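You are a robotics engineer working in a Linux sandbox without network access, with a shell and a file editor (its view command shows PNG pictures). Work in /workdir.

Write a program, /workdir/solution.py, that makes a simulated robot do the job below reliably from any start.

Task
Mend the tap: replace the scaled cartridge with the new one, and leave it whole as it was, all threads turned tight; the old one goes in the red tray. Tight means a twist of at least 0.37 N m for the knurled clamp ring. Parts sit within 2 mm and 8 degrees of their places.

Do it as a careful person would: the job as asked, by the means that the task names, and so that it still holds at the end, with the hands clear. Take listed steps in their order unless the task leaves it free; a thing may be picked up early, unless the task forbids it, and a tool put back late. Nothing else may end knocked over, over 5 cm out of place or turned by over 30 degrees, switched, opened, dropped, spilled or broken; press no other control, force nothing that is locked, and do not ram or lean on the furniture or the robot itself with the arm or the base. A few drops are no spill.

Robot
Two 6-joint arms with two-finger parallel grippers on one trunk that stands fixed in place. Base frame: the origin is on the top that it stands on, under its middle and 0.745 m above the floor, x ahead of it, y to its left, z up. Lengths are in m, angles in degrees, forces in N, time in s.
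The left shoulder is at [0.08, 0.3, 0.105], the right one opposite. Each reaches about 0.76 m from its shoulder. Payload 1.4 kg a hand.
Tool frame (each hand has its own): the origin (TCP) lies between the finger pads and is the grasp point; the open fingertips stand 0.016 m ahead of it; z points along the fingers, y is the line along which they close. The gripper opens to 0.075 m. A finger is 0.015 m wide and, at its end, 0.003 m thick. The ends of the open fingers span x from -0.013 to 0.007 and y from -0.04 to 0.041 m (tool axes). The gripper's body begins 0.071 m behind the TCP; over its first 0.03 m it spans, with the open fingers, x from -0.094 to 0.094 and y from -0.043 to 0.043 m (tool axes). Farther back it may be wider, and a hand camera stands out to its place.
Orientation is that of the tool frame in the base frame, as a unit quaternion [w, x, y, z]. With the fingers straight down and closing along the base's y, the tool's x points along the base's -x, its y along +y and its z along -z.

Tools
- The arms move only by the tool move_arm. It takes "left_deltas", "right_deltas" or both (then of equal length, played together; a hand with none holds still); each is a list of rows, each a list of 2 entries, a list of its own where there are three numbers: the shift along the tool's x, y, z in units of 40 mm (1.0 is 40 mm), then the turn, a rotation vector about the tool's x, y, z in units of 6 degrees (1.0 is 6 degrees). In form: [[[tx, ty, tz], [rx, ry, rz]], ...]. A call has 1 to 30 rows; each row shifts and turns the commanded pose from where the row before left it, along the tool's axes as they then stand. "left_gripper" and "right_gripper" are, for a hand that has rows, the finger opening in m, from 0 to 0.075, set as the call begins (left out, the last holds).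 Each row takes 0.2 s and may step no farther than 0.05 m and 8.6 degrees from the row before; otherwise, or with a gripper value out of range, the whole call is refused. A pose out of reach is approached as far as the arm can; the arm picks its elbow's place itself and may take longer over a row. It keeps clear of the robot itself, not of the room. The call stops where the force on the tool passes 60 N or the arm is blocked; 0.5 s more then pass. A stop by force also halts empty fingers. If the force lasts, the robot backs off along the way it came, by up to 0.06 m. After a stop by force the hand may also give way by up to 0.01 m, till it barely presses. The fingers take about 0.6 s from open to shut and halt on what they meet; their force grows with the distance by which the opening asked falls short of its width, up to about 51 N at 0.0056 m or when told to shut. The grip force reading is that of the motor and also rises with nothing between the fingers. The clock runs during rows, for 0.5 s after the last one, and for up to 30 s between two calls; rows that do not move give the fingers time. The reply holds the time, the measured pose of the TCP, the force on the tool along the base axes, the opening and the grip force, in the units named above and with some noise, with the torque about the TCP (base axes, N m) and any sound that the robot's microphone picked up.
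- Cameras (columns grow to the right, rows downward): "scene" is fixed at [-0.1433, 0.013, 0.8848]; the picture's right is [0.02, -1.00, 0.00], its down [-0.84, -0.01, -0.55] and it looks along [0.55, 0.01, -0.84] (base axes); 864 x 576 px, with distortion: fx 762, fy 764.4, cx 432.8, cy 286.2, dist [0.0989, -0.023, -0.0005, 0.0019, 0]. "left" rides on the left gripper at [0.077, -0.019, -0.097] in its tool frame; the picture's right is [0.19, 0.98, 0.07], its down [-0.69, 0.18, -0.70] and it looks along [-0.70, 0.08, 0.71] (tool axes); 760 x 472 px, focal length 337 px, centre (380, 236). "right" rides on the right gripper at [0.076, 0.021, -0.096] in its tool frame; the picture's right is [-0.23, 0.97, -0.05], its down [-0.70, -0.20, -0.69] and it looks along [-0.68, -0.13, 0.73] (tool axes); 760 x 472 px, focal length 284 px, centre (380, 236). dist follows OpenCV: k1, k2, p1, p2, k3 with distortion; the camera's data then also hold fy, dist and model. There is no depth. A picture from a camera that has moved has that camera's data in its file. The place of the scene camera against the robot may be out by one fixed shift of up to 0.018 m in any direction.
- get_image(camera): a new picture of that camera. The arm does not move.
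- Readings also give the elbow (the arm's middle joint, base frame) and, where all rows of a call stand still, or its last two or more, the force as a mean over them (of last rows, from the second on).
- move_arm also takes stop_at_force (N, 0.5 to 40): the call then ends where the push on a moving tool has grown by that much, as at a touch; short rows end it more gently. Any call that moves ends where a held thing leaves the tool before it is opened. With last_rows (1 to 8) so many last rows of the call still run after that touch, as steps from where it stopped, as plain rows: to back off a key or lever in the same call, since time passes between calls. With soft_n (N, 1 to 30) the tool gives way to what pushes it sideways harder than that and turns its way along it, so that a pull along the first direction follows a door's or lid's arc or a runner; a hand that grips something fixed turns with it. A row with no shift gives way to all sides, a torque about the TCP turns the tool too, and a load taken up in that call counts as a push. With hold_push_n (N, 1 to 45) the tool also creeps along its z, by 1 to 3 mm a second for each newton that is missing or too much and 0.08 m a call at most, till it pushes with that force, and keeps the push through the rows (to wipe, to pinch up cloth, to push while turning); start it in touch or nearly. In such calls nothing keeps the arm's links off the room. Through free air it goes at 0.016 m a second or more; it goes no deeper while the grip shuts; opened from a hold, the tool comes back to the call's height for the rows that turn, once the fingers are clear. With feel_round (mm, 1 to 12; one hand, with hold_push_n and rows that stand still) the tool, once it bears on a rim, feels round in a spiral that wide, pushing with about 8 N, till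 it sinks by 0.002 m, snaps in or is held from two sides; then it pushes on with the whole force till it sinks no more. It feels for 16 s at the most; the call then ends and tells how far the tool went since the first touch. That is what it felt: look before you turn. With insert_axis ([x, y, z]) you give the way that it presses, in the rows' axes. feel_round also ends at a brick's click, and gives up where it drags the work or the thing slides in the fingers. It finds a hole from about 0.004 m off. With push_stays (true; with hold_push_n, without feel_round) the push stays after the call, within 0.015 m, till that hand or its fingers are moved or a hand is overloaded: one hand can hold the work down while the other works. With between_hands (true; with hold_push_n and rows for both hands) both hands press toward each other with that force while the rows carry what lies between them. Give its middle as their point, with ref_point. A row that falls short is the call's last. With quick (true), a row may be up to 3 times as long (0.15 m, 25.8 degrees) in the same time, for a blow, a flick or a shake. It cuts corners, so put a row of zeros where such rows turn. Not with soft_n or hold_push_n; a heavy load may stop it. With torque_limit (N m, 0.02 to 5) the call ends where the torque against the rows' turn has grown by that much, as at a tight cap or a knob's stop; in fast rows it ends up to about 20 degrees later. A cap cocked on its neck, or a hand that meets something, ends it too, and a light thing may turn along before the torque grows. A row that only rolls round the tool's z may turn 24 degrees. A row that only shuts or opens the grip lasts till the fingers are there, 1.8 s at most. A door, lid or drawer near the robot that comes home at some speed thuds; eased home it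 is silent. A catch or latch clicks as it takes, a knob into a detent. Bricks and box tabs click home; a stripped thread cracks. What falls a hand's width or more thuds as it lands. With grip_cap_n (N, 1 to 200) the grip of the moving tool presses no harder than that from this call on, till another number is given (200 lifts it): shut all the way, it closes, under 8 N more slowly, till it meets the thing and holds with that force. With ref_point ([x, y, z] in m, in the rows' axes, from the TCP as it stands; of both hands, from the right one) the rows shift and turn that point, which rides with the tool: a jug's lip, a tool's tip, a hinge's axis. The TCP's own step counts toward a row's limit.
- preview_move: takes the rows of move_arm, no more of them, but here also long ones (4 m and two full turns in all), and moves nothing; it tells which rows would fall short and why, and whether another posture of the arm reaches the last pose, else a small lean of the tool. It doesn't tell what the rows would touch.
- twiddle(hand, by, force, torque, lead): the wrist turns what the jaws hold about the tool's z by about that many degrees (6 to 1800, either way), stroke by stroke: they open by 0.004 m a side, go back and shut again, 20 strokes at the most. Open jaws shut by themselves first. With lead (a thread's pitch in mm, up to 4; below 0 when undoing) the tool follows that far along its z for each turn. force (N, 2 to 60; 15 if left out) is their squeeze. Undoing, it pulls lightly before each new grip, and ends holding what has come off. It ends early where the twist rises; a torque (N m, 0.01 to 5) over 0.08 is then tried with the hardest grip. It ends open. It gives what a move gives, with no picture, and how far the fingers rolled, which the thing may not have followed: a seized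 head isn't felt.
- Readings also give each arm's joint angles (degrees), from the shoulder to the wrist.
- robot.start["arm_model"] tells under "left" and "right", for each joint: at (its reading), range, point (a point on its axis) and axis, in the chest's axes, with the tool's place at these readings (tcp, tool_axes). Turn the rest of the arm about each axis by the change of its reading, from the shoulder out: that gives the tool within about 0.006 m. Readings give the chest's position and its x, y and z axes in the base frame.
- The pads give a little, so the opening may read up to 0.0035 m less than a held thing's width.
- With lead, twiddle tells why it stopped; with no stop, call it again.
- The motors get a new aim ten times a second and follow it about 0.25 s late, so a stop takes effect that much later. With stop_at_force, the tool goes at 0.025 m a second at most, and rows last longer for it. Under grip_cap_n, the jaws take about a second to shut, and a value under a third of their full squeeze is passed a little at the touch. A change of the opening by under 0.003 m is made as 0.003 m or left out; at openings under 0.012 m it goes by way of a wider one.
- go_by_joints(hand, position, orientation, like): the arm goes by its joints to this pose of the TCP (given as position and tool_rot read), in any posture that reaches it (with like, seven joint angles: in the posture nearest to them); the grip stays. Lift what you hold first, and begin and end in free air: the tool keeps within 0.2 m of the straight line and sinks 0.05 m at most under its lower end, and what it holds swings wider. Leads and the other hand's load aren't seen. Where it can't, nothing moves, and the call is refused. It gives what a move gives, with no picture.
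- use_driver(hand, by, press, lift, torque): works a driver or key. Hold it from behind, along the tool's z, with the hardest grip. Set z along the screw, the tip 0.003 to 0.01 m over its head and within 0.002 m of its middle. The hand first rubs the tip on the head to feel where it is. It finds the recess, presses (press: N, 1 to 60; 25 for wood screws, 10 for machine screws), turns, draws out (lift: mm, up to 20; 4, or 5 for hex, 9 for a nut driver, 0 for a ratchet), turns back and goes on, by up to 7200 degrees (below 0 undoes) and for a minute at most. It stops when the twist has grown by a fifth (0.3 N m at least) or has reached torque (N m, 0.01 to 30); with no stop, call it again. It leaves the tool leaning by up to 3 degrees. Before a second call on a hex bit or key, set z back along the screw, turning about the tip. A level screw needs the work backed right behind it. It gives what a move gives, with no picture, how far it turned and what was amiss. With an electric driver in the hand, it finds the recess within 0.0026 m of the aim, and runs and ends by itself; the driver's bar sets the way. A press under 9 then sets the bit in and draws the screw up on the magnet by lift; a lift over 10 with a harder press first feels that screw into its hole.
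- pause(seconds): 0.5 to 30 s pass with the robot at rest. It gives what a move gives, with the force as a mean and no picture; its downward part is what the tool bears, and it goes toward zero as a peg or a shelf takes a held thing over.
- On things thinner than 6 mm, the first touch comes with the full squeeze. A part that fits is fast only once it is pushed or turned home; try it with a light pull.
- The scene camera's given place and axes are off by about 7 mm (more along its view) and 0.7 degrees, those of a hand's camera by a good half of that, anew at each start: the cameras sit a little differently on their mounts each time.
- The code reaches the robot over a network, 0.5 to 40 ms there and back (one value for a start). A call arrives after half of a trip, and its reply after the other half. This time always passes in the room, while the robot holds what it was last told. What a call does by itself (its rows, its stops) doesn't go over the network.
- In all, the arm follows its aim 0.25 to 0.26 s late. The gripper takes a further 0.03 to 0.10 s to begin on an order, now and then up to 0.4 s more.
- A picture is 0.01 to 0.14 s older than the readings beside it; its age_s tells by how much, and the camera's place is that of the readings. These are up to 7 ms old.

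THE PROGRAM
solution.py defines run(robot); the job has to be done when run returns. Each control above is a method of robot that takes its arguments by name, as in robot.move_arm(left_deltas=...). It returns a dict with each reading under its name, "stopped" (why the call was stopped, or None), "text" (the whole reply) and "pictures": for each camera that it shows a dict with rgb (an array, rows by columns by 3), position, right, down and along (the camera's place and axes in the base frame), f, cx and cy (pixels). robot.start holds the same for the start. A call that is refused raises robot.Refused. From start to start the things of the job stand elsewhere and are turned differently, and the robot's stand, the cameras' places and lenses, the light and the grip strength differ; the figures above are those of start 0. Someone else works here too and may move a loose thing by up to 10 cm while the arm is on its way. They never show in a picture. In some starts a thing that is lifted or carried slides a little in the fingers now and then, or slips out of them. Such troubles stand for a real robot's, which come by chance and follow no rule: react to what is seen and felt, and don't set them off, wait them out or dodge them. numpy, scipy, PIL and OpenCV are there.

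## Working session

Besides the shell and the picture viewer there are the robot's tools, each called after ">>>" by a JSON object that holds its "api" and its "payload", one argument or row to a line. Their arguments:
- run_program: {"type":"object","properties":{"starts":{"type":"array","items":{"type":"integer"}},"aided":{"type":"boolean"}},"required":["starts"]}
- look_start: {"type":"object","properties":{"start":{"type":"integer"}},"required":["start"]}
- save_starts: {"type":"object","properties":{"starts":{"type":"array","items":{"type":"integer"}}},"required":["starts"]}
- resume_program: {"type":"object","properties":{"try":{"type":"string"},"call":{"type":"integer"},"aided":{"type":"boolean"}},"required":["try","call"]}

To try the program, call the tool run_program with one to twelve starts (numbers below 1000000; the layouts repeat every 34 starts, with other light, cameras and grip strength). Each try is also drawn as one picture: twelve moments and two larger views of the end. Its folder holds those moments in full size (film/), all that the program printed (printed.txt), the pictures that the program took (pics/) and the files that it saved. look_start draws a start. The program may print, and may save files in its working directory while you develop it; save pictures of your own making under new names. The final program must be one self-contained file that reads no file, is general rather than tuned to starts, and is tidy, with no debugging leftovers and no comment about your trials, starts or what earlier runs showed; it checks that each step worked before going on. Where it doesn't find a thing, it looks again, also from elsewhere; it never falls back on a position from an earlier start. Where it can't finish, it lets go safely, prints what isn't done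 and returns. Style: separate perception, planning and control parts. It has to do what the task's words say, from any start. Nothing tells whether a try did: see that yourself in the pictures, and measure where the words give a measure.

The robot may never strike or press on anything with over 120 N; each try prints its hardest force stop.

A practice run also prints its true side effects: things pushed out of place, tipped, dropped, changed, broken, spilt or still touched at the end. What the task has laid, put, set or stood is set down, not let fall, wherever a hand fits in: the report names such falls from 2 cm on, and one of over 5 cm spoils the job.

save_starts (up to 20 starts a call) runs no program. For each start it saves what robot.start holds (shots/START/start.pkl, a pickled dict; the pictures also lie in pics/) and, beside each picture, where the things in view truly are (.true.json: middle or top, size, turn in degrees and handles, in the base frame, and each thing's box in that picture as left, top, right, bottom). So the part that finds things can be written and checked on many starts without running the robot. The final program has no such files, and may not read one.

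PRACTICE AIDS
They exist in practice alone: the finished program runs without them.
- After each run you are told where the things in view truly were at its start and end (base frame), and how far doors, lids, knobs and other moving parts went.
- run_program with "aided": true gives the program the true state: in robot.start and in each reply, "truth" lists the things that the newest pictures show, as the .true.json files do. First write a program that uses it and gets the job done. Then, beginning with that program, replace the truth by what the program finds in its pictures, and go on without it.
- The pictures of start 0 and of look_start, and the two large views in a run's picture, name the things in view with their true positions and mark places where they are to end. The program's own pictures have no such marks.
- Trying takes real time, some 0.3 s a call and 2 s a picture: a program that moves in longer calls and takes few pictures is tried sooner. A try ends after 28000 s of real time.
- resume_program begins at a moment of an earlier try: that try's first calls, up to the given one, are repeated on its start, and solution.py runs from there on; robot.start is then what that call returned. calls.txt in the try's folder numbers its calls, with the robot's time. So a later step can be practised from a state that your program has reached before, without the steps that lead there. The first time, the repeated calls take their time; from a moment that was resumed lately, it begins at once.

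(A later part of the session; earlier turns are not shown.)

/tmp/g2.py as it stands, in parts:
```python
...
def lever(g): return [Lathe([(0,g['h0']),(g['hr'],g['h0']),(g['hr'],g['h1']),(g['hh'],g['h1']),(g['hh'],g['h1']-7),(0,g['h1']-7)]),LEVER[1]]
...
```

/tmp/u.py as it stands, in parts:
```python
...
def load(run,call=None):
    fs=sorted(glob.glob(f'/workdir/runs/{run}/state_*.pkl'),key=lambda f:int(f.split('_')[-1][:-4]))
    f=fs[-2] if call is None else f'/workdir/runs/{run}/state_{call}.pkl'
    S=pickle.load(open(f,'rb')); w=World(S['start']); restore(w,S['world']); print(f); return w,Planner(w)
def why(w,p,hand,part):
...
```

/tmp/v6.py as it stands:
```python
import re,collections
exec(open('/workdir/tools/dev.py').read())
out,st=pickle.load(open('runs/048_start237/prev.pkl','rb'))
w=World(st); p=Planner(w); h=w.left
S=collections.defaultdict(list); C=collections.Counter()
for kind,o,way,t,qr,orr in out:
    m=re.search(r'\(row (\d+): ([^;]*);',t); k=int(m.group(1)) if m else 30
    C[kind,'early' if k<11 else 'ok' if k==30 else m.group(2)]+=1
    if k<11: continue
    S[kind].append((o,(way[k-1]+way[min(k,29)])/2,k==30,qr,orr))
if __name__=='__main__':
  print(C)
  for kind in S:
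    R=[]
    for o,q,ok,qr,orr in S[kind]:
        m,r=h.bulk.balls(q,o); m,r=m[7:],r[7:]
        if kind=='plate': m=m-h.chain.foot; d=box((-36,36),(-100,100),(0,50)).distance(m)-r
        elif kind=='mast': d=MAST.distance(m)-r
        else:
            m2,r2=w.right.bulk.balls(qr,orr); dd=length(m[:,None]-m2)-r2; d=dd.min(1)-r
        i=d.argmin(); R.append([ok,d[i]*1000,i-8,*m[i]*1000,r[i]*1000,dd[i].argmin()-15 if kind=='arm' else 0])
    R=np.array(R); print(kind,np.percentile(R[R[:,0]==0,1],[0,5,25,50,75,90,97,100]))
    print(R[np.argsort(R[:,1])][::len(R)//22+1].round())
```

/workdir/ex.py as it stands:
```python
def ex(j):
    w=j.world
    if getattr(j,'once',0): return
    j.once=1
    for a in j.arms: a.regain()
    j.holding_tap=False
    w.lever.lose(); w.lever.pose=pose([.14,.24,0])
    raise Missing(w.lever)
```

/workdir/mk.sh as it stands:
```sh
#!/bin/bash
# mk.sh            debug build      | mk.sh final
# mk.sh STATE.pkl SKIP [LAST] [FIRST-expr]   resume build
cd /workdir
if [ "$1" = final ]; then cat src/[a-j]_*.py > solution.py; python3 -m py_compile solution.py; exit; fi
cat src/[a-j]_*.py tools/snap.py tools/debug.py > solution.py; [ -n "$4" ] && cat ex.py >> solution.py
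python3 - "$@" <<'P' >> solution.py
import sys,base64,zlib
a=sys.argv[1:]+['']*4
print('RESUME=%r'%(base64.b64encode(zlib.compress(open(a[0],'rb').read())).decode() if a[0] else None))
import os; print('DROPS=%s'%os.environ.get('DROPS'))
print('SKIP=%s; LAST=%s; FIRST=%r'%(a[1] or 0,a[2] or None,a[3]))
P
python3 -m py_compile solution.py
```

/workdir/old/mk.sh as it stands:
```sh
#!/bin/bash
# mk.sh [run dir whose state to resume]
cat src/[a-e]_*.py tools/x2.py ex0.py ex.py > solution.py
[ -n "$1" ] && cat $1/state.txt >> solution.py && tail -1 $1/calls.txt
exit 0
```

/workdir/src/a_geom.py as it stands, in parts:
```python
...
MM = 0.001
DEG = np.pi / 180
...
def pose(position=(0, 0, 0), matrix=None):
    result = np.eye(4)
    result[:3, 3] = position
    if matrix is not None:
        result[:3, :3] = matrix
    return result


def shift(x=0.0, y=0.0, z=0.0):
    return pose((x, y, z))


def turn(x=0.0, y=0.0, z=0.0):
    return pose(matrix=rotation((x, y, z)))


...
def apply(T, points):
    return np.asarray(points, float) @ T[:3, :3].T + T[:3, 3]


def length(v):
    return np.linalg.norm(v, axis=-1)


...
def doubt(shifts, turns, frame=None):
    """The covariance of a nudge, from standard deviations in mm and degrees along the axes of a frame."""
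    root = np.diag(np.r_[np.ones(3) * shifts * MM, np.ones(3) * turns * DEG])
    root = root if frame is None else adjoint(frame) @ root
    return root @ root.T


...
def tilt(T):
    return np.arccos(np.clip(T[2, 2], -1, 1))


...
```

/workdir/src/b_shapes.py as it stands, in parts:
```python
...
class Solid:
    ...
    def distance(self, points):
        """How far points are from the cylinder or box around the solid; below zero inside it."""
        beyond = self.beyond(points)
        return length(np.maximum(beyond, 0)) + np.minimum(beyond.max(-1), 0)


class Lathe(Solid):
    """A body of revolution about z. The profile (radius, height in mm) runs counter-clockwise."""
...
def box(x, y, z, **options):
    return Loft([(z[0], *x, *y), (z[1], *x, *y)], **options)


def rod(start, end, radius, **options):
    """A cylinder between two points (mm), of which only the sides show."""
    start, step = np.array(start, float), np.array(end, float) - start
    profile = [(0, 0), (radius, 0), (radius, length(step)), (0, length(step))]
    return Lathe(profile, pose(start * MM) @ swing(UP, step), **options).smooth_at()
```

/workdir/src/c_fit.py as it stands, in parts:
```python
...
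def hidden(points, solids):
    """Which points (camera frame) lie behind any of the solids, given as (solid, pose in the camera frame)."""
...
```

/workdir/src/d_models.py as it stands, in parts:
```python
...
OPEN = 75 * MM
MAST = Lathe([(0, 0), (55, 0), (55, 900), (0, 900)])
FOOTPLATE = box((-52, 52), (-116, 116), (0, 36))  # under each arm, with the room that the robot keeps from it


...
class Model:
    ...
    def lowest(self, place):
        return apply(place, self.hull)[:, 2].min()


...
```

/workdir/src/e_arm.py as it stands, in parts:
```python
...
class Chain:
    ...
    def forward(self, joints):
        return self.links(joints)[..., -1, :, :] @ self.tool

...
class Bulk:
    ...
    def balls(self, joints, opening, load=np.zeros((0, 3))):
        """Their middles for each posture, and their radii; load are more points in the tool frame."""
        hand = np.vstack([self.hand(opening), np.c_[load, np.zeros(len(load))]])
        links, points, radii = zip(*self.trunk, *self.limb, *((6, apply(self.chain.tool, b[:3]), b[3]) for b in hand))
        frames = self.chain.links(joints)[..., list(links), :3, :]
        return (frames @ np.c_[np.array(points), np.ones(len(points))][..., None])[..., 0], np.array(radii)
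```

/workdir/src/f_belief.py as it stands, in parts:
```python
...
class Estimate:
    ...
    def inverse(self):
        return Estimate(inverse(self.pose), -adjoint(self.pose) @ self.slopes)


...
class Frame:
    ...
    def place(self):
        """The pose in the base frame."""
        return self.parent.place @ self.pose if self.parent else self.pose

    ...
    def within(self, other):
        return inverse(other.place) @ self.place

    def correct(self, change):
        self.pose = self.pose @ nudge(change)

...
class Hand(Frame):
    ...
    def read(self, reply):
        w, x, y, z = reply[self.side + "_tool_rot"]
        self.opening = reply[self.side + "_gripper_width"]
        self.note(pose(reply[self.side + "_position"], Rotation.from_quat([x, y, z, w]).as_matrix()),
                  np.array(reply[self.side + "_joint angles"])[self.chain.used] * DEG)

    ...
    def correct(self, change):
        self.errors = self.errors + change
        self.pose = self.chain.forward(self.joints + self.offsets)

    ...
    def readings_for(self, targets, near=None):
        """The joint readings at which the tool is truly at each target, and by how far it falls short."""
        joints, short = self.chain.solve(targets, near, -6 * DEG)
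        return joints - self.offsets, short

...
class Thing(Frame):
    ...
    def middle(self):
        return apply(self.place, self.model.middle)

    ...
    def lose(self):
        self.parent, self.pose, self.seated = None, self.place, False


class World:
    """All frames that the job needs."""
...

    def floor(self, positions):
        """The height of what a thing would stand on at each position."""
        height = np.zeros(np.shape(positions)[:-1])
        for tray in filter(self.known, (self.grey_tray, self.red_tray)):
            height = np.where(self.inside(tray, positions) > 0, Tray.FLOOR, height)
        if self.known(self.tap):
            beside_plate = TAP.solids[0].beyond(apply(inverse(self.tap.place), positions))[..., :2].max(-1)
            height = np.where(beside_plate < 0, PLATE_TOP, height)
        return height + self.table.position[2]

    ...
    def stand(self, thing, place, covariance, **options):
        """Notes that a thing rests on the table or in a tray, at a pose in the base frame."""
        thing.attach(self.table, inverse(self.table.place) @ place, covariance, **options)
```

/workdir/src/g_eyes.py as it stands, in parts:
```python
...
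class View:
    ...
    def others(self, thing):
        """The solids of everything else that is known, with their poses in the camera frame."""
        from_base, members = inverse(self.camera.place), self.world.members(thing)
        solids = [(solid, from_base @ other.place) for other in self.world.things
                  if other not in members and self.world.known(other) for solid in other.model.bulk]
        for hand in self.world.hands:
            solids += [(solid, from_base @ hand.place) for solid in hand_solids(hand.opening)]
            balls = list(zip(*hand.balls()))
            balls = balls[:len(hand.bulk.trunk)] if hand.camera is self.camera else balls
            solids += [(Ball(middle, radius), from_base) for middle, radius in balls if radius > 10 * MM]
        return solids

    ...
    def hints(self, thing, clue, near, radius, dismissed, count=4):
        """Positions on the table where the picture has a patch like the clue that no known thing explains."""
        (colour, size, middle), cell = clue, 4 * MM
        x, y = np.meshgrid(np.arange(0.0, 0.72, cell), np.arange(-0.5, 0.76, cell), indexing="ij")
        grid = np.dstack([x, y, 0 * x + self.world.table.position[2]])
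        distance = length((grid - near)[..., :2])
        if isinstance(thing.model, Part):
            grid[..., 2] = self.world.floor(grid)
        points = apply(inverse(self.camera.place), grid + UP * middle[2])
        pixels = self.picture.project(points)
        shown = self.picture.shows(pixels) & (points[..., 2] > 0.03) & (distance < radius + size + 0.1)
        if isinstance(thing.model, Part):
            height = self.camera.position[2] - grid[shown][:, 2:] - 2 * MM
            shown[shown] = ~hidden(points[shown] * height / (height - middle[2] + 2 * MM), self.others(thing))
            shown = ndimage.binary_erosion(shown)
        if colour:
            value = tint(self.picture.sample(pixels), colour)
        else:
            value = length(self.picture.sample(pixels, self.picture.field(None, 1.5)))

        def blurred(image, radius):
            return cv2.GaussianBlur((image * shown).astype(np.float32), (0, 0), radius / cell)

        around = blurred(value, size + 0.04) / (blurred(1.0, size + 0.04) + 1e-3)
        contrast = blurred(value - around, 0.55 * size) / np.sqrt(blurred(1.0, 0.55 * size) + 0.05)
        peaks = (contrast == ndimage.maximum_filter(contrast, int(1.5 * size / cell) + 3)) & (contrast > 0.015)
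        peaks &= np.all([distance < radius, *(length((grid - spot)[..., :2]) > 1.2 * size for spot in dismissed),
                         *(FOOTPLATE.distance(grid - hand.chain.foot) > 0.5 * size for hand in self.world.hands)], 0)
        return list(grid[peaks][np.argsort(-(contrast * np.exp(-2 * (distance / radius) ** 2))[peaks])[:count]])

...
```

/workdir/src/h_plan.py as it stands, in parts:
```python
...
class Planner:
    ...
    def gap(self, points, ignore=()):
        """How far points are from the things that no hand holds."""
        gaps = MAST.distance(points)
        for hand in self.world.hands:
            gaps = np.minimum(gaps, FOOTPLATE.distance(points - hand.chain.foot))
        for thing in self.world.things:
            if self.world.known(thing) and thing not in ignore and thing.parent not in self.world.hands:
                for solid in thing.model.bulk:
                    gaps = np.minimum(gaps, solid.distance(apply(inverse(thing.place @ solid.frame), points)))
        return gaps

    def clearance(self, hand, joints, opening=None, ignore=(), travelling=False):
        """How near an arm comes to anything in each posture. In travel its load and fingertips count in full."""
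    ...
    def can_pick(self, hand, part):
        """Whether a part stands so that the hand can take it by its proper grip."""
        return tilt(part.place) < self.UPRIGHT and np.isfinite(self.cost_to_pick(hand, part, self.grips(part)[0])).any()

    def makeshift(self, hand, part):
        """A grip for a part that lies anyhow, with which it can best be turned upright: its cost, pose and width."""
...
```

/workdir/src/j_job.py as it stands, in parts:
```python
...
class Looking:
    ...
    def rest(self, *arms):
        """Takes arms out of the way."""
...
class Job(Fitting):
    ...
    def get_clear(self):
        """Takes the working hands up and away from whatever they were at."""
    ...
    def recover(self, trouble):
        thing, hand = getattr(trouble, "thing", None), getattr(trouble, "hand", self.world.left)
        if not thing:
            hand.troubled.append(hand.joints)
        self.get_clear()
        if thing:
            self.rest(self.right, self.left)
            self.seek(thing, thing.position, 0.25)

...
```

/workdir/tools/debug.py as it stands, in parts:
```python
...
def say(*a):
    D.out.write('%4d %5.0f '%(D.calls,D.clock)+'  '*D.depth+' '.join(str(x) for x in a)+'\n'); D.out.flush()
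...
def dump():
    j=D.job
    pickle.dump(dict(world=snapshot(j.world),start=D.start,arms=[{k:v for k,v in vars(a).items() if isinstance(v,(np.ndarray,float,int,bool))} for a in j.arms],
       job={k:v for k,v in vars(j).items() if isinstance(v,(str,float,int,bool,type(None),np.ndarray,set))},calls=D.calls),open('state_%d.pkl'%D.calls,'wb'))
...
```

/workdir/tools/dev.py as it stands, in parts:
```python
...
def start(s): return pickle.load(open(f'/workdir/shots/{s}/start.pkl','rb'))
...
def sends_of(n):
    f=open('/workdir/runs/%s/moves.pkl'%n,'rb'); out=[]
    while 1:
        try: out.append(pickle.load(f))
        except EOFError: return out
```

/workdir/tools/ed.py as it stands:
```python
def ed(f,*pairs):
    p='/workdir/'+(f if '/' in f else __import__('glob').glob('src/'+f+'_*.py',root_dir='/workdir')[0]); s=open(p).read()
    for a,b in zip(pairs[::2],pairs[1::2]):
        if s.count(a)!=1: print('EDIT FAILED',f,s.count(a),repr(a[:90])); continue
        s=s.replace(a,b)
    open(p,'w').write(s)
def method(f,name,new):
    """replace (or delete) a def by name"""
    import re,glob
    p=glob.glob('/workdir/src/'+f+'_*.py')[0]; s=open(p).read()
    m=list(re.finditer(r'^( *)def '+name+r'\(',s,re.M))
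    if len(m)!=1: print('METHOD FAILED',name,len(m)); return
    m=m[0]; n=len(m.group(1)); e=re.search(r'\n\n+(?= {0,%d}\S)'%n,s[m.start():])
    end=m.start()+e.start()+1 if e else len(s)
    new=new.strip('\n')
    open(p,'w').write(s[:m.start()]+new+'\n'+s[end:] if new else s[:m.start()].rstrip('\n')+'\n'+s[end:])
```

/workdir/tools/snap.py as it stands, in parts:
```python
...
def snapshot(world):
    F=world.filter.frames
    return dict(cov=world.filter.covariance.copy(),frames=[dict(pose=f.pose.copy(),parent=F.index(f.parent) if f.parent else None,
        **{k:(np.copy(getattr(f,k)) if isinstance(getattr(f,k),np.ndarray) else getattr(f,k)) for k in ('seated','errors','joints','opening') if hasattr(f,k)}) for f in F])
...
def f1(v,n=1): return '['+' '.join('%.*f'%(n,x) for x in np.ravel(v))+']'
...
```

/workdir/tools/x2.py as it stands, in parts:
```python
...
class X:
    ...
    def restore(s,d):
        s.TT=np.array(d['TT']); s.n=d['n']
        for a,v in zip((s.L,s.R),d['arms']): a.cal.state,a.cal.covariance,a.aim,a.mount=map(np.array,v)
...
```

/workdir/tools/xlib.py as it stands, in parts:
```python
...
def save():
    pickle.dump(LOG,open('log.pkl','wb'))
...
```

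```bash
cd /workdir && export OMP_NUM_THREADS=1 OPENBLAS_NUM_THREADS=1; cat > /tmp/v7.py <<'E'
__name__='x'
exec(open('/tmp/u.py').read())
for f in sorted(glob.glob('runs/0[34]*/say.txt')):
    run=f.split('/')[1]
    if int(run[:3])<35 or run.startswith('044'): continue
    L=[l for l in open(f) if 'Stopped a pose was out' in l]
    if not L: continue
    S=sends_of(run)
    for l in L[:3]:
        call=int(l.split()[0])
        try: St=pickle.load(open(f'runs/{run}/state_{call}.pkl','rb'))
        except FileNotFoundError: continue
        w=World(St['start']); restore(w,St['world']); p=Planner(w)
        s=[x for x in S if x['call']==call][0]; o=[x for x in S if x['call']<call and x['side']!=s['side']][-1]
        h,g=getattr(w,s['side']),getattr(w,o['side'])
        m,r=h.bulk.balls(s['aims'],OPEN); print(run,call,s['by'][-5:-2],'end miss',f1((h.chain.forward(s['q'])-h.chain.forward(s['aims'][-1]))[:3,3]*1000,0))
        for nm,q in (('read',o['q']),('aim',o['aims'][-1])):
            m2,r2=g.bulk.balls(q,g.opening); d=length(m[:,:,None]-m2)-r[:,None]-r2
            print('  ',nm,(d.min((1,2))*1000).round()[-12:],[int(x)-15 for x in np.unravel_index(d.argmin(),d.shape)[1:]])
        print('   mast',((MAST.distance(m)-r).min(1)*1000).round()[-12:],'plate',((box((-46,46),(-113,113),(0,61)).distance(m-h.chain.foot)-r)[:,7:].min()*1000).round(),'model',(p.clearance(h,s['aims'],OPEN)*1000).round()[-12:])
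E
python3 /tmp/v7.py; cat > /tmp/v8.py <<'E'
__name__='x'
exec(open('/tmp/v6.py').read())
from scipy.optimize import differential_evolution
M=np.array([h.bulk.balls(q,o)[0] for o,q,ok,_,_ in S['mast']])*1000; r=h.bulk.balls(S['mast'][0][1],.07)[1]*1000; OK=np.array([s[2] for s in S['mast']])
def f(x):
    R,x0,sl,Rf,Hf=x
    pole=np.hypot(M[...,0]-x0-sl*M[...,2],M[...,1])-R-r
    a,b=np.hypot(M[...,0],M[...,1])-Rf,M[...,2]-Hf
    foot=np.hypot(np.maximum(a,0),np.maximum(b,0))+np.minimum(np.maximum(a,b),0)-r
    return np.stack([pole.min(1),foot.min(1)],1)
def L(x):
    v=f(x).min(1); return np.abs(v[~OK]).sum()+np.maximum(-v[OK],0).sum()
s=differential_evolution(L,[(0,60),(-30,30),(-.4,.1),(20,80),(0,150)],seed=0,tol=1e-4); print(s.x,s.fun/len(M))
v=f(s.x)
for k in range(2):
    m=(v.argmin(1)==k)&~OK; print(k,m.sum(),np.percentile(v.min(1)[m],[0,5,25,50,75,90,97,100]) if m.any() else '')
E
python3 /tmp/v8.py
```

```text
039_start119 108 ['park', 'set_down', 'travel'] end miss [81 12 129]
   read [90. 65. 57. 49. 39. 36. 48. 50. 67. 64. 57. 50.] [10, -5]
   aim [168. 139. 107.  83.  65.  58.  56.  63.  72.  65.  61.  59.] [10, -6]
   mast [201. 195. 188. 178. 149. 121.  95.  65.  30.  25.  25.  25.] plate 78.0 model [88. 67. 59. 47. 37. 36. 33. 39. 32. 26. 27. 23.]
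046_start48 354 ['pick_up', 'grasp', 'travel'] end miss [80 80 120]
   read [101.  87.  59.  39.  22.  15.  -1.   0.   7.  20.  26.] [-2, -7]
   aim [124. 108.  75.  47.  24.  10.  -4.   6.   6.  14.  18.] [-2, -8]
   mast [177. 167. 137.  95.  59.  31.  19.  16.  14.  14.  14.] plate 205.0 model [ 53.  49.  40.  19.  15.   3. -14. -10.  -1.  11.  14.]
046_start48 357 ['pick_up', 'grasp', 'travel'] end miss [53 41 201]
   read [28. 45. 63. 79. 53. 31. 13. 12. -0.  6. 20. 26.] [-2, -8]
   aim [33. 53. 68. 87. 58. 36. 13.  4.  6.  6. 14. 18.] [8, -7]
   mast [59. 58. 57. 54. 36. 25. 19. 20. 18. 14. 14. 14.] plate 205.0 model [ 18.  33.  54.  54.  36.  20.   4.   3. -11.  -3.  11.  14.]
046_start48 360 ['pick_up', 'grasp', 'travel'] end miss [51 39 198]
   read [20. 10.  7.  1.  9. 20. 26.] [-2, -8]
   aim [22.  7.  9.  6.  7. 14. 18.] [-2, -8]
   mast [19. 18. 21. 14. 14. 14. 14.] plate 205.0 model [ 10.   2.  -5. -10.   0.  11.  14.]
046_start50 369 ['pick_up', 'grasp', 'travel'] end miss [0 -2 12]
   read [329. 331. 333. 336. 338. 342. 345. 341. 324. 319. 324. 330.] [-2, -8]
   aim [329. 331. 333. 335. 338. 341. 345. 340. 324. 319. 324. 329.] [-2, -8]
   mast [38. 40. 42. 45. 48. 51. 55. 51. 36. 28. 25. 26.] plate 2.0 model [38. 28. 26. 32. 47. 50. 54. 50. 35. 26. 24. 19.]
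046_start50 372 ['pick_up', 'grasp', 'travel'] end miss [-0 -4 14]
   read [330.] [-2, -8]
   aim [329.] [-2, -8]
   mast [25.] plate -1.0 model [16.]
046_start50 375 ['pick_up', 'grasp', 'travel'] end miss [-0 -4 14]
   read [330.] [-2, -8]
   aim [329.] [-2, -8]
   mast [25.] plate -1.0 model [16.]
046_start52 406 ['inspect', 'close_ups', 'travel'] end miss [-199 128 101]
   read [160. 159. 161. 166. 175. 186. 199. 214. 229. 199. 165. 151.] [18, -11]
   aim [160. 158. 161. 166. 175. 186. 199. 214. 229. 199. 165. 151.] [18, -11]
   mast [-63. -56. -55. -46. -33. -19. -10.  -1.   9.  20.  23.  28.] plate 125.0 model [-61. -61. -57. -45. -31. -16.  -4.   5.  15.  26.  30.  35.]
046_start52 409 ['recover', 'rest', 'travel'] end miss [-383 -304 -8]
   read [292. 322. 357. 396. 428. 459. 488. 483. 479. 476. 473. 472.] [10, -8]
   aim [292. 322. 358. 396. 428. 459. 488. 483. 479. 475. 473. 472.] [10, -8]
   mast [ 54.  83. 114. 146. 178. 203. 198. 194. 189. 186. 182. 181.] plate 185.0 model [ 56.  86. 118. 150. 166. 175. 189. 178. 169. 173. 171. 162.]
046_start52 412 ['recover', 'rest', 'travel'] end miss [-384 -305 -4]
   read [291. 322. 357. 395. 428. 459. 488. 483. 479. 476. 473. 472.] [10, -8]
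   aim [292. 322. 357. 396. 428. 459. 488. 483. 479. 475. 473. 472.] [10, -8]
   mast [ 54.  83. 114. 146. 178. 203. 198. 194. 189. 186. 182. 181.] plate 186.0 model [ 56.  86. 118. 150. 167. 175. 189. 178. 169. 173. 171. 162.]
[22.78 30.   -0.32 53.04 52.05] 3.3957163462765774
0 66 [-21.8   -7.84  -2.75   1.47   8.33  13.17  17.58  20.34]
1 107 [-7.46 -3.09 -1.06  0.07  3.65  7.81 11.77 14.86]
```

```bash
cd /workdir && export OMP_NUM_THREADS=1 OPENBLAS_NUM_THREADS=1
cat > /tmp/v8.py <<'E'
__name__='x'
exec(open('/tmp/v6.py').read())
M=np.array([h.bulk.balls(q,o)[0] for o,q,ok,_,_ in S['mast']]); r=h.bulk.balls(S['mast'][0][1],.07)[1]; OK=np.array([s[2] for s in S['mast']])
for x0,x1,R,Rf,Hf in ((0,-143,36,60,58),(10,-143,34,60,58),(15,-200,34,60,58),(0,-143,40,60,62),(0,-100,36,58,70),(0,-143,34,56,90)):
    sol=[Lathe([(0,0),(Rf,0),(Rf,Hf),(0,Hf)]),rod((x0,0,0),(x1,0,885),R)]
    v=np.array([(s.distance(apply(inverse(s.frame),M))-r).min(1) for s in sol]).T*1000
    print(x0,x1,R,Rf,Hf,[np.percentile(v.min(1)[(v.argmin(1)==k)&~OK],[0,10,50,90,97,100]).round() for k in (0,1)])
exec(open('/tmp/u.py').read())
w,p=load('046_start51'); part=w.old; print(six(part.place),'tilt',tilt(part.place)/DEG,part.place[:3,2],'in leaflet',six(part.within(w.leaflet)),apply(inverse(w.leaflet.place),part.middle))
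for h in w.hands: print(h.side); why(w,p,h,part)
E
python3 /tmp/v8.py; grep -n "def distance" -B12 -A8 src/b_shapes.py | head -80; grep -n "def rod" -A8 src/b_shapes.py
```

```text
0 -143 36 60 58 [array([-14.,  -9.,  -7.,   1.,   5.,  14.]), array([-32., -21.,  -9.,   5.,  10.,  13.])]
10 -143 34 60 58 [array([-14.,  -9.,  -7.,  -1.,   2.,   6.]), array([-35., -21.,  -9.,   3.,   6.,  12.])]
15 -200 34 60 58 [array([-14.,  -9.,  -7.,  -0.,   2.,   6.]), array([-30., -17.,  -8.,   5.,   8.,  12.])]
0 -143 40 60 62 [array([-17., -11.,  -8.,  -1.,   2.,  10.]), array([-36., -24., -12.,   0.,   6.,   9.])]
0 -100 36 58 70 [array([-18., -13.,  -8.,  -1.,   1.,   7.]), array([-35., -24., -12.,   0.,   6.,  15.])]
0 -143 34 56 90 [array([-29., -20., -11.,  -2.,   1.,   3.]), array([-30., -22., -10.,   1.,   6.,   9.])]
/workdir/runs/046_start51/state_135.pkl
[391.3 217.7 164.0 5.0 -14.4 -58.8] tilt 14.593129044662687 [-0.25  0.05  0.97] in leaflet [212.6 -164.5 168.1 13.1 -6.9 27.0] [ 0.21 -0.17  0.19]
left
  0.036000000000000004 0.008 395 395 190 clear 62.0 narrow 65.3 look 145 both 144 {'tap': 77.8}
  0.036000000000000004 0.005 395 395 185 clear 64.0 narrow 67.4 look 140 both 139 {'tap': 78.8}
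  0.036000000000000004 0.002 395 395 184 clear 66.2 narrow 69.1 look 134 both 133 {'tap': 80.9}
  0.036000000000000004 0.0 395 395 184 clear 67.6 narrow 70.2 look 128 both 128 {'tap': 82.4}
  0.036000000000000004 -0.004 395 395 183 clear 70.6 narrow 72.6 look 122 both 122 {'tap': 85.6}
right
  0.036000000000000004 0.008 395 395 0
  0.036000000000000004 0.005 395 395 0
  0.036000000000000004 0.002 395 395 0
  0.036000000000000004 0.0 395 395 0
  0.036000000000000004 -0.004 395 395 0
10-    def __init__(self, frame, colour, weight):
11-        self.frame = np.eye(4) if frame is None else frame
12-        self.colour = colour
13-        self.weight = weight
14-
15-    @staticmethod
16-    def crease(points, tangents, first, second, eye, sharp):
17-        facing = (((eye - points) * first).sum(1) > 0) * 1 + (((eye - points) * second).sum(1) > 0)
18-        if not sharp:
19-            facing = facing % 2
20-        return np.c_[points, tangents, unit(first + second), facing]
21-
22:    def distance(self, points):
23-        """How far points are from the cylinder or box around the solid; below zero inside it."""
24-        beyond = self.beyond(points)
25-        return length(np.maximum(beyond, 0)) + np.minimum(beyond.max(-1), 0)
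26-
27-
28-class Lathe(Solid):
29-    """A body of revolution about z. The profile (radius, height in mm) runs counter-clockwise."""
30-    CELL = 0.25 * MM
161:def rod(start, end, radius, **options):
162-    """A cylinder between two points (mm), of which only the sides show."""
163-    start, step = np.array(start, float), np.array(end, float) - start
164-    profile = [(0, 0), (radius, 0), (radius, length(step)), (0, length(step))]
165-    return Lathe(profile, pose(start * MM) @ swing(UP, step), **options).smooth_at()
```

```bash
cd /workdir && python3 -c "
from PIL import Image
import glob
fs=[sorted(glob.glob('runs/046_start%d/pics/*%s.png'%s))[-1] for s in ((51,'scene'),(51,'left'),(52,'scene'),(52,'left'))]
ims=[Image.open(f).resize((570,370)) for f in fs]
W=Image.new('RGB',(1140,740))
for i,m in enumerate(ims): W.paste(m,((i%2)*570,(i//2)*370))
W.save('/tmp/a.png')
"
```

```text
(no output)
```

View /tmp/a.png

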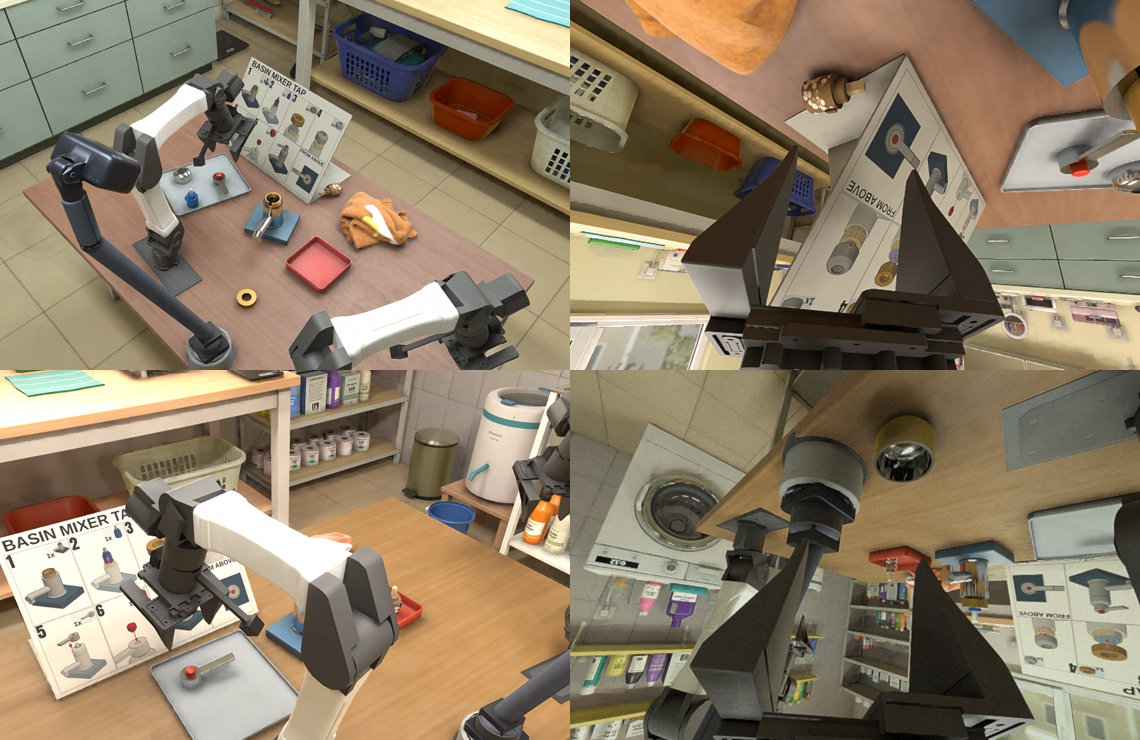

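```bash
cd /workdir && export OMP_NUM_THREADS=1 OPENBLAS_NUM_THREADS=1; ls runs/046_start51 | tr '\n' ' '; cat > /tmp/v8.py <<'E'
__name__='x'
exec(open('/tmp/u.py').read())
w,p=load('046_start51',152); part=w.old; print(six(part.place),'tilt',tilt(part.place)/DEG,part.place[:3,2],'in leaflet',six(part.within(w.leaflet)),apply(inverse(w.leaflet.place),part.middle))
for h in w.hands: print(h.side); why(w,p,h,part)
E
python3 /tmp/v8.py; grep -n "search\|inspect\|seek" runs/046_start52/say.txt | tail -22 | cut -c1-120; sed -n 1,22p src/a_geom.py; grep -n "def leaning" -A6 src/a_geom.py
```

```text
calls.txt film film.png looks.pkl moves.pkl pics printed.txt say.txt solution.py state_0.pkl state_11.pkl state_113.pkl state_135.pkl state_152.pkl state_42.pkl state_64.pkl /workdir/runs/046_start51/state_152.pkl
[595.1 211.1 8.0 115.3 -35.4 -123.4] tilt 88.46137695797007 [-0.98  0.21  0.03] in leaflet [234.3 39.7 9.4 85.9 41.5 -65.5] [0.23 0.02 0.01]
left
  0.036000000000000004 0.008 170 0
  0.036000000000000004 0.005 170 18 2 clear -28.9 narrow -28.9 look 0 both 0 {'leaf': 41.1}
  0.036000000000000004 0.002 170 28 5 clear -30.7 narrow -30.7 look 0 both 0 {'leaf': 44.0}
  0.036000000000000004 0.0 170 47 7 clear -30.4 narrow -30.4 look 0 both 0 {'leaf': 45.9}
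  0.036000000000000004 -0.004 170 78 15 clear -24.9 narrow -25.5 look 0 both 0 {'leaf': 49.7}
right
  0.036000000000000004 0.008 170 0
  0.036000000000000004 0.005 170 18 0
  0.036000000000000004 0.002 170 28 0
  0.036000000000000004 0.0 170 47 0
  0.036000000000000004 -0.004 170 78 0
3:   3     0     search scene tap 0.39 [376 105 0 0 0 -70]
5:   3     0     search scene grey tray 0.78 [329 318 -1 0 0 95]
7:   3     0     search scene red tray 0.66 [367 -67 -1 0 0 10]
16:   7    13     search scene leaflet 0.49 [569 389 -1 0 0 -82]
18:   7    13     search scene new cartridge 0.59 [274 270 3 0 0 40]
121:  60    86     >seek dome _ 0.25
122:  60    86       >inspect dome
178:  87   129         >inspect dome
190:  92   137           search left dome 0.59 [174 28 -4 0 0 -0]
199:  94   142           search left dome 0.57 [174 30 -4 0 0 0]
391: 208   322     >seek new cartridge _ 0.25
392: 208   322       >inspect new cartridge
738: 398   594     >seek dome _ 0.25
746: 399   594       search scene dome 0.33 [17 1 37 83 154 38]
748: 399   594       >inspect dome
757: 401   602         search left dome 0.26 [60 5 12 28 -22 -77]
765: 403   608         search left dome 0.44 [62 -35 20 -24 -164 -52]
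"""Mends a basin mixer: takes it apart, swaps the cartridge and puts it together again.

The left hand does the work. The right hand holds the tap down and watches from the side. Everything is
found by fitting models to the edges in the pictures, and one Kalman filter keeps what is known about the
things, the cameras and the errors of the arms.
"""
import contextlib
import copy
import itertools

import cv2
import numpy as np
from scipy import ndimage
from scipy.spatial import ConvexHull
from scipy.spatial.transform import Rotation

MM = 0.001
DEG = np.pi / 180
UP = np.array([0.0, 0.0, 1.0])


class Trouble(Exception):
125:def leaning(direction, lean):
126-    """The tool's orientation with the fingers leaning from straight down toward a direction."""
127-    return turn(z=direction) @ turn(y=np.pi - lean)
```

```bash
cd /workdir && export OMP_NUM_THREADS=1 OPENBLAS_NUM_THREADS=1; cat > /tmp/e.py <<'E'
exec(open('tools/ed.py').read())
ed('d','''MAST = Lathe([(0, 0), (55, 0), (55, 900), (0, 900)])
FOOTPLATE = box((-52, 52), (-116, 116), (0, 36))  # under each arm, with the room that the robot keeps from it
''','''MAST = [Lathe([(0, 0), (60, 0), (60, 60), (0, 60)]), rod((10, 0, 0), (-143, 0, 885), 38)]
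BEHIND_MAST = box((-700, -20), (-20, 20), (0, 400))
FOOTPLATE = box((-46, 46), (-113, 113), (0, 61))  # under each arm, with the room that the robot keeps from it
''')
ed('f','''    def floor(self, positions):''','''    def from_trunk(self, points):
        """How far points are from the fixed parts of the robot."""
        return np.min([*(solid.distance(apply(inverse(solid.frame), points)) for solid in (*MAST, BEHIND_MAST)),
                       *(FOOTPLATE.distance(points - hand.chain.foot) for hand in self.hands)], 0)

    def floor(self, positions):''')
ed('g','''                         *(FOOTPLATE.distance(grid - hand.chain.foot) > 0.5 * size for hand in self.world.hands)], 0)''',
'''                         self.world.from_trunk(grid) > 0.3 * size], 0)''',
'''for solid in other.model.bulk]
        for hand in self.world.hands:
            solids +=''','''for solid in other.model.bulk]
        solids += [(solid, from_base) for solid in MAST]
        for hand in self.world.hands:
            solids +=''')
ed('h','''        gaps = MAST.distance(points)
        for hand in self.world.hands:
            gaps = np.minimum(gaps, FOOTPLATE.distance(points - hand.chain.foot))
''','''        gaps = self.world.from_trunk(points)
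''')
ed('j','''        self.get_clear()
        if thing:
            self.rest(self.right, self.left)
''','''        self.get_clear()
        self.rest(self.right, self.left)
        if thing:
''')
E
python3 /tmp/e.py; python3 - <<'E'
import pickle,glob,numpy as np
P=np.array([pickle.load(open(f,'rb'))['pictures']['scene']['position'] for f in sorted(glob.glob('/workdir/shots/*/start.pkl'))])
print(P.round(2)[np.argsort(P[:,1])].tolist())
E
grep -n "def hidden" -A22 src/*.py | cut -d- -f3- | head -40
```

```text
[[-0.05, -0.8, 1.01], [-0.13, -0.64, 0.64], [-0.06, -0.62, 0.73], [-0.06, -0.6, 0.66], [-0.13, -0.59, 0.62], [-0.28, -0.55, 1.16], [-0.03, -0.55, 0.77], [-0.12, -0.54, 0.79], [-0.29, -0.54, 0.49], [-0.21, -0.53, 0.73], [-0.14, -0.5, 0.8], [-0.31, -0.48, 0.66], [-0.25, -0.48, 0.65], [-0.02, -0.47, 0.83], [-0.05, -0.46, 0.84], [-0.25, -0.45, 0.72], [-0.14, -0.44, 0.82], [-0.19, -0.43, 0.82], [-0.28, -0.43, 0.68], [-0.28, -0.4, 0.75], [-0.16, -0.4, 0.85], [0.04, -0.38, 0.91], [-0.33, -0.17, 0.63], [-0.25, -0.16, 0.78], [-0.67, -0.15, 0.83], [-0.18, -0.03, 0.86], [-0.14, 0.01, 0.88], [-0.35, 0.06, 0.72], [-0.03, 0.08, 1.05], [-0.11, 0.12, 1.03], [-0.02, 0.23, 1.09], [0.18, 0.27, 0.98], [0.06, 0.28, 1.03], [0.12, 0.34, 0.98], [0.39, 0.54, 0.87], [-0.26, 0.7, 0.64], [-0.06, 0.73, 0.46], [0.11, 0.92, 0.38], [-0.13, 1.11, 0.65], [0.02, 1.21, 0.4]]
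src/c_fit.py:79:def hidden(points, solids):
    """Which points (camera frame) lie behind any of the solids, given as (solid, pose in the camera frame)."""
    result = np.zeros(len(points), bool)
    distance = np.linalg.norm(points, axis=1)
    rays = points / distance[:, None]
    for solid, T in solids:
        T = T @ solid.frame
        centre = apply(T, solid.centre)
        middle = rays @ centre
        half = np.sqrt(np.maximum(solid.radius ** 2 - (centre @ centre - middle ** 2), 0))
        near, far = np.maximum(middle - half, 0.005), np.minimum(middle + half, distance - 0.6 * MM)
        chosen = np.flatnonzero((far > near) & ~result)
        if len(chosen):
            steps = np.linspace(0, 1, int(np.clip(solid.radius / (0.9 * MM), 16, 56))) ** 1.4
            depth = far[chosen, None] - steps * (far - near)[chosen, None]
            result[chosen] = solid.contains(apply(inverse(T), rays[chosen, None] * depth[..., None])).any(1)
    return result


def edge_rows(solids):
    """The edges of all solids that have a weight, in the camera frame."""
    rows = []
    for solid, T in solids:
```

```bash
cd /workdir && export OMP_NUM_THREADS=1 OPENBLAS_NUM_THREADS=1; cat > /tmp/e.py <<'E'
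exec(open('tools/ed.py').read())
ed('d','(-143, 0, 885), 38','(-102, 0, 650), 38')
ed('g','''        solids += [(solid, from_base) for solid in MAST]
''','','''            shown[shown] = ~hidden(points[shown] * height / (height - middle[2] + 2 * MM), self.others(thing))
''','''            screens = self.others(thing) + [(solid, inverse(self.camera.place)) for solid in MAST]
            shown[shown] = ~hidden(points[shown] * height / (height - middle[2] + 2 * MM), screens)
''')
E
python3 /tmp/e.py; cat > tools/mc.py <<'E'
__name__='x'
exec(open('/tmp/u.py').read())
import collections
def cases(n,seed=0):
    rng=np.random.default_rng(seed)
    runs=sorted(glob.glob('runs/039_*')+glob.glob('runs/035_*')+glob.glob('runs/043_*'))
    for run in runs:
        call=[int(l.split()[0]) for l in open(run+'/say.txt') if '>attempt put_aside lever' in l][0]
        S=pickle.load(open(f'{run}/state_{call}.pkl','rb'))
        for _ in range(n):
            w=World(S['start']); restore(w,S['world']); p=Planner(w)
            for h in w.hands: h.joints=h.readings_for(p.rest(h))[0][0]; h.opening=OPEN; h.correct(np.zeros(12))
            name=rng.choice(['lever','dome','ring','old']); part=getattr(w,name); w.lever.lose()
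            lie=dict(lever=[(0,0),(20,0),(7,90),(7,-90),(2,180)],dome=[(0,0),(180,0)],ring=[(0,0),(180,0)],old=[(90,0)])[name]
            a,b=lie[rng.integers(len(lie))]; R=turn(z=rng.uniform(0,6.3))@turn(x=a*DEG)@turn(y=b*DEG)
            d=turn(z=rng.uniform(0,6.3))[:3,0]; far=0.09+rng.exponential(.06); last=None; touch=False
            for s in np.arange(.07,far,.003):
                T=pose((w.tap.position+d*s-apply(R,part.model.middle))*[1,1,0])@R
                T=shift(z=w.floor(apply(T,part.model.middle))-part.model.lowest(T))@T
                H=apply(T,part.model.hull); H=np.vstack([H,(H+apply(T,part.model.middle))/2])
                if p.gap(H,[part]).min()>0 or (w.from_trunk(H).min()>-.009 and p.gap(H,[part]).min()==w.from_trunk(H).min()): last=T
                elif last is not None: touch=True; break
            if last is None: continue
            w.stand(part,last,doubt(2,2)); yield run,name,(a,b),touch,w,p,part
def nearest(w,p,part):
    H=apply(part.place,part.model.hull); g=p.gap(H,[part]).min()
    return next((t.name for t in w.things if t is not part and p.gap(H,[part,t]).min()>g),'trunk'),g
def grippable(w,p,part): return any(p.can_pick(h,part) for h in w.hands) or any(np.isfinite(p.makeshift(h,part)[0]) for h in w.hands)
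if len(sys.argv)>1:
    N=0; bad=[]
    for run,name,lie,touch,w,p,part in cases(int(sys.argv[1]),int(sys.argv[2])):
        N+=1
        if not grippable(w,p,part):
            n,g=nearest(w,p,part); print(run[5:],name,lie,f1(part.middle*1000,0),n,round(g*1000),flush=True); bad.append((run,name,snapshot(w)))
    print(len(bad),'of',N); pickle.dump(bad,open(f'/tmp/bad{sys.argv[2]}.pkl','wb'))
E
cp /tmp/u.py tools/u.py; (timeout 560 python3 tools/mc.py 6 0 > /tmp/m0.txt 2>&1 &  timeout 560 python3 tools/mc.py 6 1 > /tmp/m1.txt 2>&1; wait); cat /tmp/m0.txt /tmp/m1.txt
```

```text
035_start102 old (90, 0) [586 -59 11] leaflet 79
035_start105 old (90, 0) [122 239 13] trunk -7
035_start107 dome (0, 0) [126 257 14] trunk -7
035_start127 lever (0, 0) [279 156 4] tap 12
039_start108 old (90, 0) [112 182 19] trunk -9
039_start119 lever (0, 0) [554 77 10] leaflet 102
6 of 133
035_start102 lever (20, 0) [366 -29 7] leaflet 1
1 of 134
```

```bash
cd /workdir && export OMP_NUM_THREADS=1 OPENBLAS_NUM_THREADS=1; cat >> tools/debug.py <<'E'

_route=Planner.route
def route(self,hand,target,opening=None):
    way=_route(self,hand,target,opening); c=self.clearance(hand,way,opening,travelling=True)*1000
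    if c.min()<min(c[0],c[-1],14)-4: say('?? tight route',hand.side,f1([c[0],c.min(),c[-1]],0))
    return way
Planner.route=route
E
for s in 48 50 52; do grep ">attempt\|>recover" runs/046_start$s/say.txt | tail -11 | head -4; done; ./mk.sh runs/046_start48/state_351.pkl 7; tail -1 runs/046_start48/calls.txt; tail -1 runs/046_start48/say.txt
```

```text
 181   328 >attempt push_on new cartridge
 236   401 >attempt screw_on clamp ring
 248   416   >recover _
 351   596 >attempt push_on dome
 222   340 >attempt screw_on clamp ring
 235   356   >recover _
 264   402   >recover _
 348   555 >attempt push_on dome
 406   614   >recover _
 409   616   >recover _
 409   616   >recover _
 412   619   >recover _
379 631.8 s move_arm
 379   632 END cpu 104
```

>>> {"api": "resume_program", "payload": {
  "try": "046_start48",
  "call": 351,
  "aided": true
}}

```text
start 48: the program ran to its end; ended at 733 s after 95 calls; force stops 0; side effects: none; picture: runs/049_start48/film.png
truly, at the start (base frame, m): spare basin mixer middle [0.308, 0.1, 0.052], turned -88.0 degrees; new cartridge middle [0.17, 0.32, 0.03], turned 154.0 degrees; dome cover middle [0.34, 0.101, 0.112], turned -88.0 degrees; mixer lever middle [0.307, 0.1, 0.149], turned -88.0 degrees; lever plug middle [0.34, 0.101, 0.158], turned -88.0 degrees; red tray top [0.357, -0.066, -0.004], turned -80.0 degrees; mixer leaflet middle [0.535, 0.294, 0.124], turned -83.0 degrees; grey spares tray middle [0.261, 0.355, -0.002], turned -85.0 degrees; red tray middle [0.357, -0.066, 0.006], turned -80.0 degrees; orange t-shirt middle [0.563, -0.073, 0.013], its own corners (two of the hem, then the upper outer ends) [[0.611, -0.045, -0.005], [0.56, -0.079, -0.007], [0.525, -0.014, -0.007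], [0.617, -0.183, -0.007]], the middle of its top edge [0.521, -0.112, -0.007], 22% lying open
truly, at the end (base frame, m): spare basin mixer middle [0.308, 0.1, 0.052], turned -88.0 degrees; dome cover middle [0.34, 0.101, 0.112], turned -11.0 degrees; mixer lever middle [0.307, 0.1, 0.149], turned -88.0 degrees; lever plug middle [0.34, 0.101, 0.158], turned -88.0 degrees; scaled cartridge middle [0.338, -0.089, 0.03], turned -140.0 degrees; grey spares tray middle [0.261, 0.355, -0.002], turned -85.0 degrees; mixer leaflet middle [0.535, 0.294, 0.124], turned -83.0 degrees; red tray middle [0.357, -0.066, 0.006], turned -80.0 degrees; orange t-shirt middle [0.563, -0.073, 0.013], its own corners (two of the hem, then the upper outer ends) [[0.611, -0.045, -0.005], [0.56, -0.079, -0.007], [0.525, -0.014, -0.007], [0.617, -0.183, -0.007]], the middle of its top edge [0.521, -0.112, -0.007], 22% lying open
Trouble: a pose was out of reach
The tap is mended.
```

```bash
cd /workdir && grep "??" runs/049_start48/say.txt; ./mk.sh runs/046_start50/state_348.pkl 7 8
```

```text
 351     0             ?? tight route left [36 9 21]
```

>>> {"api": "resume_program", "payload": {
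  "try": "046_start50",
  "call": 348,
  "aided": true
}}

```text
start 50: the program ran to its end; ended at 666 s after 66 calls; force stops 0; side effects: none; picture: runs/050_start50/film.png
truly, at the start (base frame, m): spare basin mixer middle [0.224, 0.116, 0.058], turned -93.0 degrees; new cartridge middle [0.184, 0.3, 0.036], turned 81.0 degrees; dome cover middle [0.256, 0.114, 0.118], turned -93.0 degrees; mixer lever middle [0.223, 0.116, 0.155], turned -93.0 degrees; lever plug middle [0.256, 0.114, 0.165], turned -93.0 degrees; red tray top [0.288, -0.066, 0.002], turned -64.0 degrees; mixer leaflet middle [0.525, 0.254, 0.13], turned -93.0 degrees; grey spares tray middle [0.286, 0.325, 0.004], turned -99.0 degrees; orange t-shirt middle [0.499, -0.118, 0.02], its own corners (two of the hem, then the upper outer ends) [[0.551, -0.098, 0.001], [0.495, -0.124, -0.001], [0.47, -0.054, -0.001], [0.536, -0.235, -0.001]], the middle of its top edge [0.452, -0.15, 0.0], 22% lying open; red tray middle [0.288, -0.066, 0.012], turned -64.0 degrees
truly, at the end (base frame, m): spare basin mixer middle [0.224, 0.116, 0.058], turned -93.0 degrees; new cartridge middle [0.254, 0.114, 0.118], turned -94.0 degrees; knurled clamp ring middle [0.256, 0.114, 0.116], turned -16.0 degrees; dome cover middle [0.256, 0.114, 0.118], turned 163.0 degrees; mixer lever middle [0.312, 0.322, 0.019], turned -40.0 degrees; lever plug middle [0.333, 0.347, 0.028], turned -40.0 degrees; scaled cartridge middle [0.287, -0.088, 0.036], turned -160.0 degrees; red tray top [0.288, -0.066, 0.002], turned -64.0 degrees; grey spares tray middle [0.286, 0.326, 0.004], turned -99.0 degrees; mixer leaflet middle [0.525, 0.254, 0.13], turned -93.0 degrees; red tray middle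 [0.288, -0.066, 0.012], turned -64.0 degrees; orange t-shirt middle [0.499, -0.118, 0.02], its own corners (two of the hem, then the upper outer ends) [[0.551, -0.098, 0.001], [0.495, -0.124, -0.001], [0.47, -0.054, -0.001], [0.536, -0.235, -0.001]], the middle of its top edge [0.452, -0.15, 0.0], 22% lying open
Trouble: the dome is not where it was
The tap is mended.
```

```bash
cd /workdir && grep "??" runs/050_start50/say.txt; ls runs/046_start52 | grep state_39; sed -n 728,738p runs/046_start52/say.txt | cut -c1-130; ./mk.sh runs/044_start237/state_346.pkl 8 9
```

```text
state_394.pkl
 393   585         . go_b l 0  [237.7 98.9 178.3] w0.0 g42 F [1 0 0] Tz0.00  
 394   586         . go_b r 0  [387.3 62.4 36.8] w0.0 g44 F [4 1 2] Tz-0.01  
 394   586         !! TROUBLE Dropped the dome slipped out of the fingers
 394   586   >recover _
 394   586     >get_clear
 394   586     >rest right left
 395   586       . move r 1  [386.6 63.5 37.1] w0.0 g45 F [-2 -2 -0] Tz-0.02  
 396   588       . move r 5  [388.7 27.1 82.8] w0.0 g45 F [4 3 -1] Tz0.01  
 397   591       . move r 13 {'right_gripper': 0.075} [287.4 -384.9 198.8] w74.3 g0 F [2 1 2] Tz-0.01  
 398   594       . move l 9 {'left_gripper': 0.075} [295.5 381.7 200.2] w75.0 g0 F [-1 -1 -1] Tz0.07  
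 398   594     >seek dome _ 0.25
```

>>> {"api": "resume_program", "payload": {
  "try": "044_start237",
  "call": 358,
  "aided": true
}}

```text
start 237: the program ran to its end; ended at 823 s after 63 calls; force stops 0; side effects: none; picture: runs/051_start237/film.png
truly, at the start (base frame, m): spare basin mixer middle [0.258, 0.122, 0.056], turned -95.0 degrees; new cartridge middle [0.406, 0.259, 0.034], turned -29.0 degrees; dome cover middle [0.29, 0.119, 0.116], turned -95.0 degrees; mixer lever middle [0.257, 0.122, 0.153], turned -95.0 degrees; lever plug middle [0.29, 0.119, 0.163], turned -95.0 degrees; red tray top [0.224, -0.128, 0.0], turned -129.0 degrees; orange t-shirt middle [0.381, -0.247, 0.018], its own corners (two of the hem, then the upper outer ends) [[0.434, -0.261, -0.001], [0.374, -0.249, -0.003], [0.395, -0.179, -0.003], [0.34, -0.363, -0.003]], the middle of its top edge [0.323, -0.245, -0.002], 22% lying open; grey spares tray middle [0.48, 0.276, 0.002], turned -109.0 degrees; red tray middle [0.224, -0.128, 0.01], turned -129.0 degrees; mixer leaflet middle [0.629, 0.038, 0.128], turned -130.0 degrees
truly, at the end (base frame, m): spare basin mixer middle [0.259, 0.123, 0.056], turned -94.0 degrees; new cartridge middle [0.289, 0.121, 0.116], turned -93.0 degrees; knurled clamp ring middle [0.291, 0.121, 0.114], turned 7.0 degrees; dome cover middle [0.291, 0.121, 0.116], turned -95.0 degrees; mixer lever middle [0.121, 0.253, 0.011], turned 99.0 degrees; lever plug middle [0.136, 0.221, 0.015], turned 99.0 degrees; scaled cartridge middle [0.224, -0.125, 0.034], turned -160.0 degrees; red tray top [0.224, -0.128, 0.0], turned -129.0 degrees; orange t-shirt middle [0.381, -0.247, 0.018], its own corners (two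 of the hem, then the upper outer ends) [[0.434, -0.261, -0.001], [0.374, -0.249, -0.003], [0.395, -0.179, -0.003], [0.34, -0.363, -0.003]], the middle of its top edge [0.323, -0.245, -0.002], 22% lying open; grey spares tray middle [0.48, 0.276, 0.002], turned -109.0 degrees; red tray middle [0.224, -0.128, 0.01], turned -129.0 degrees
Trouble: a pose was out of reach
Trouble: a pose was out of reach
Trouble: a pose was out of reach
Trouble: a pose was out of reach
Trouble: a pose was out of reach
Trouble: a pose was out of reach
Trouble: a pose was out of reach
Trouble: a pose was out of reach
Stopped: a pose was out of reach
Not done: put on the lever
```

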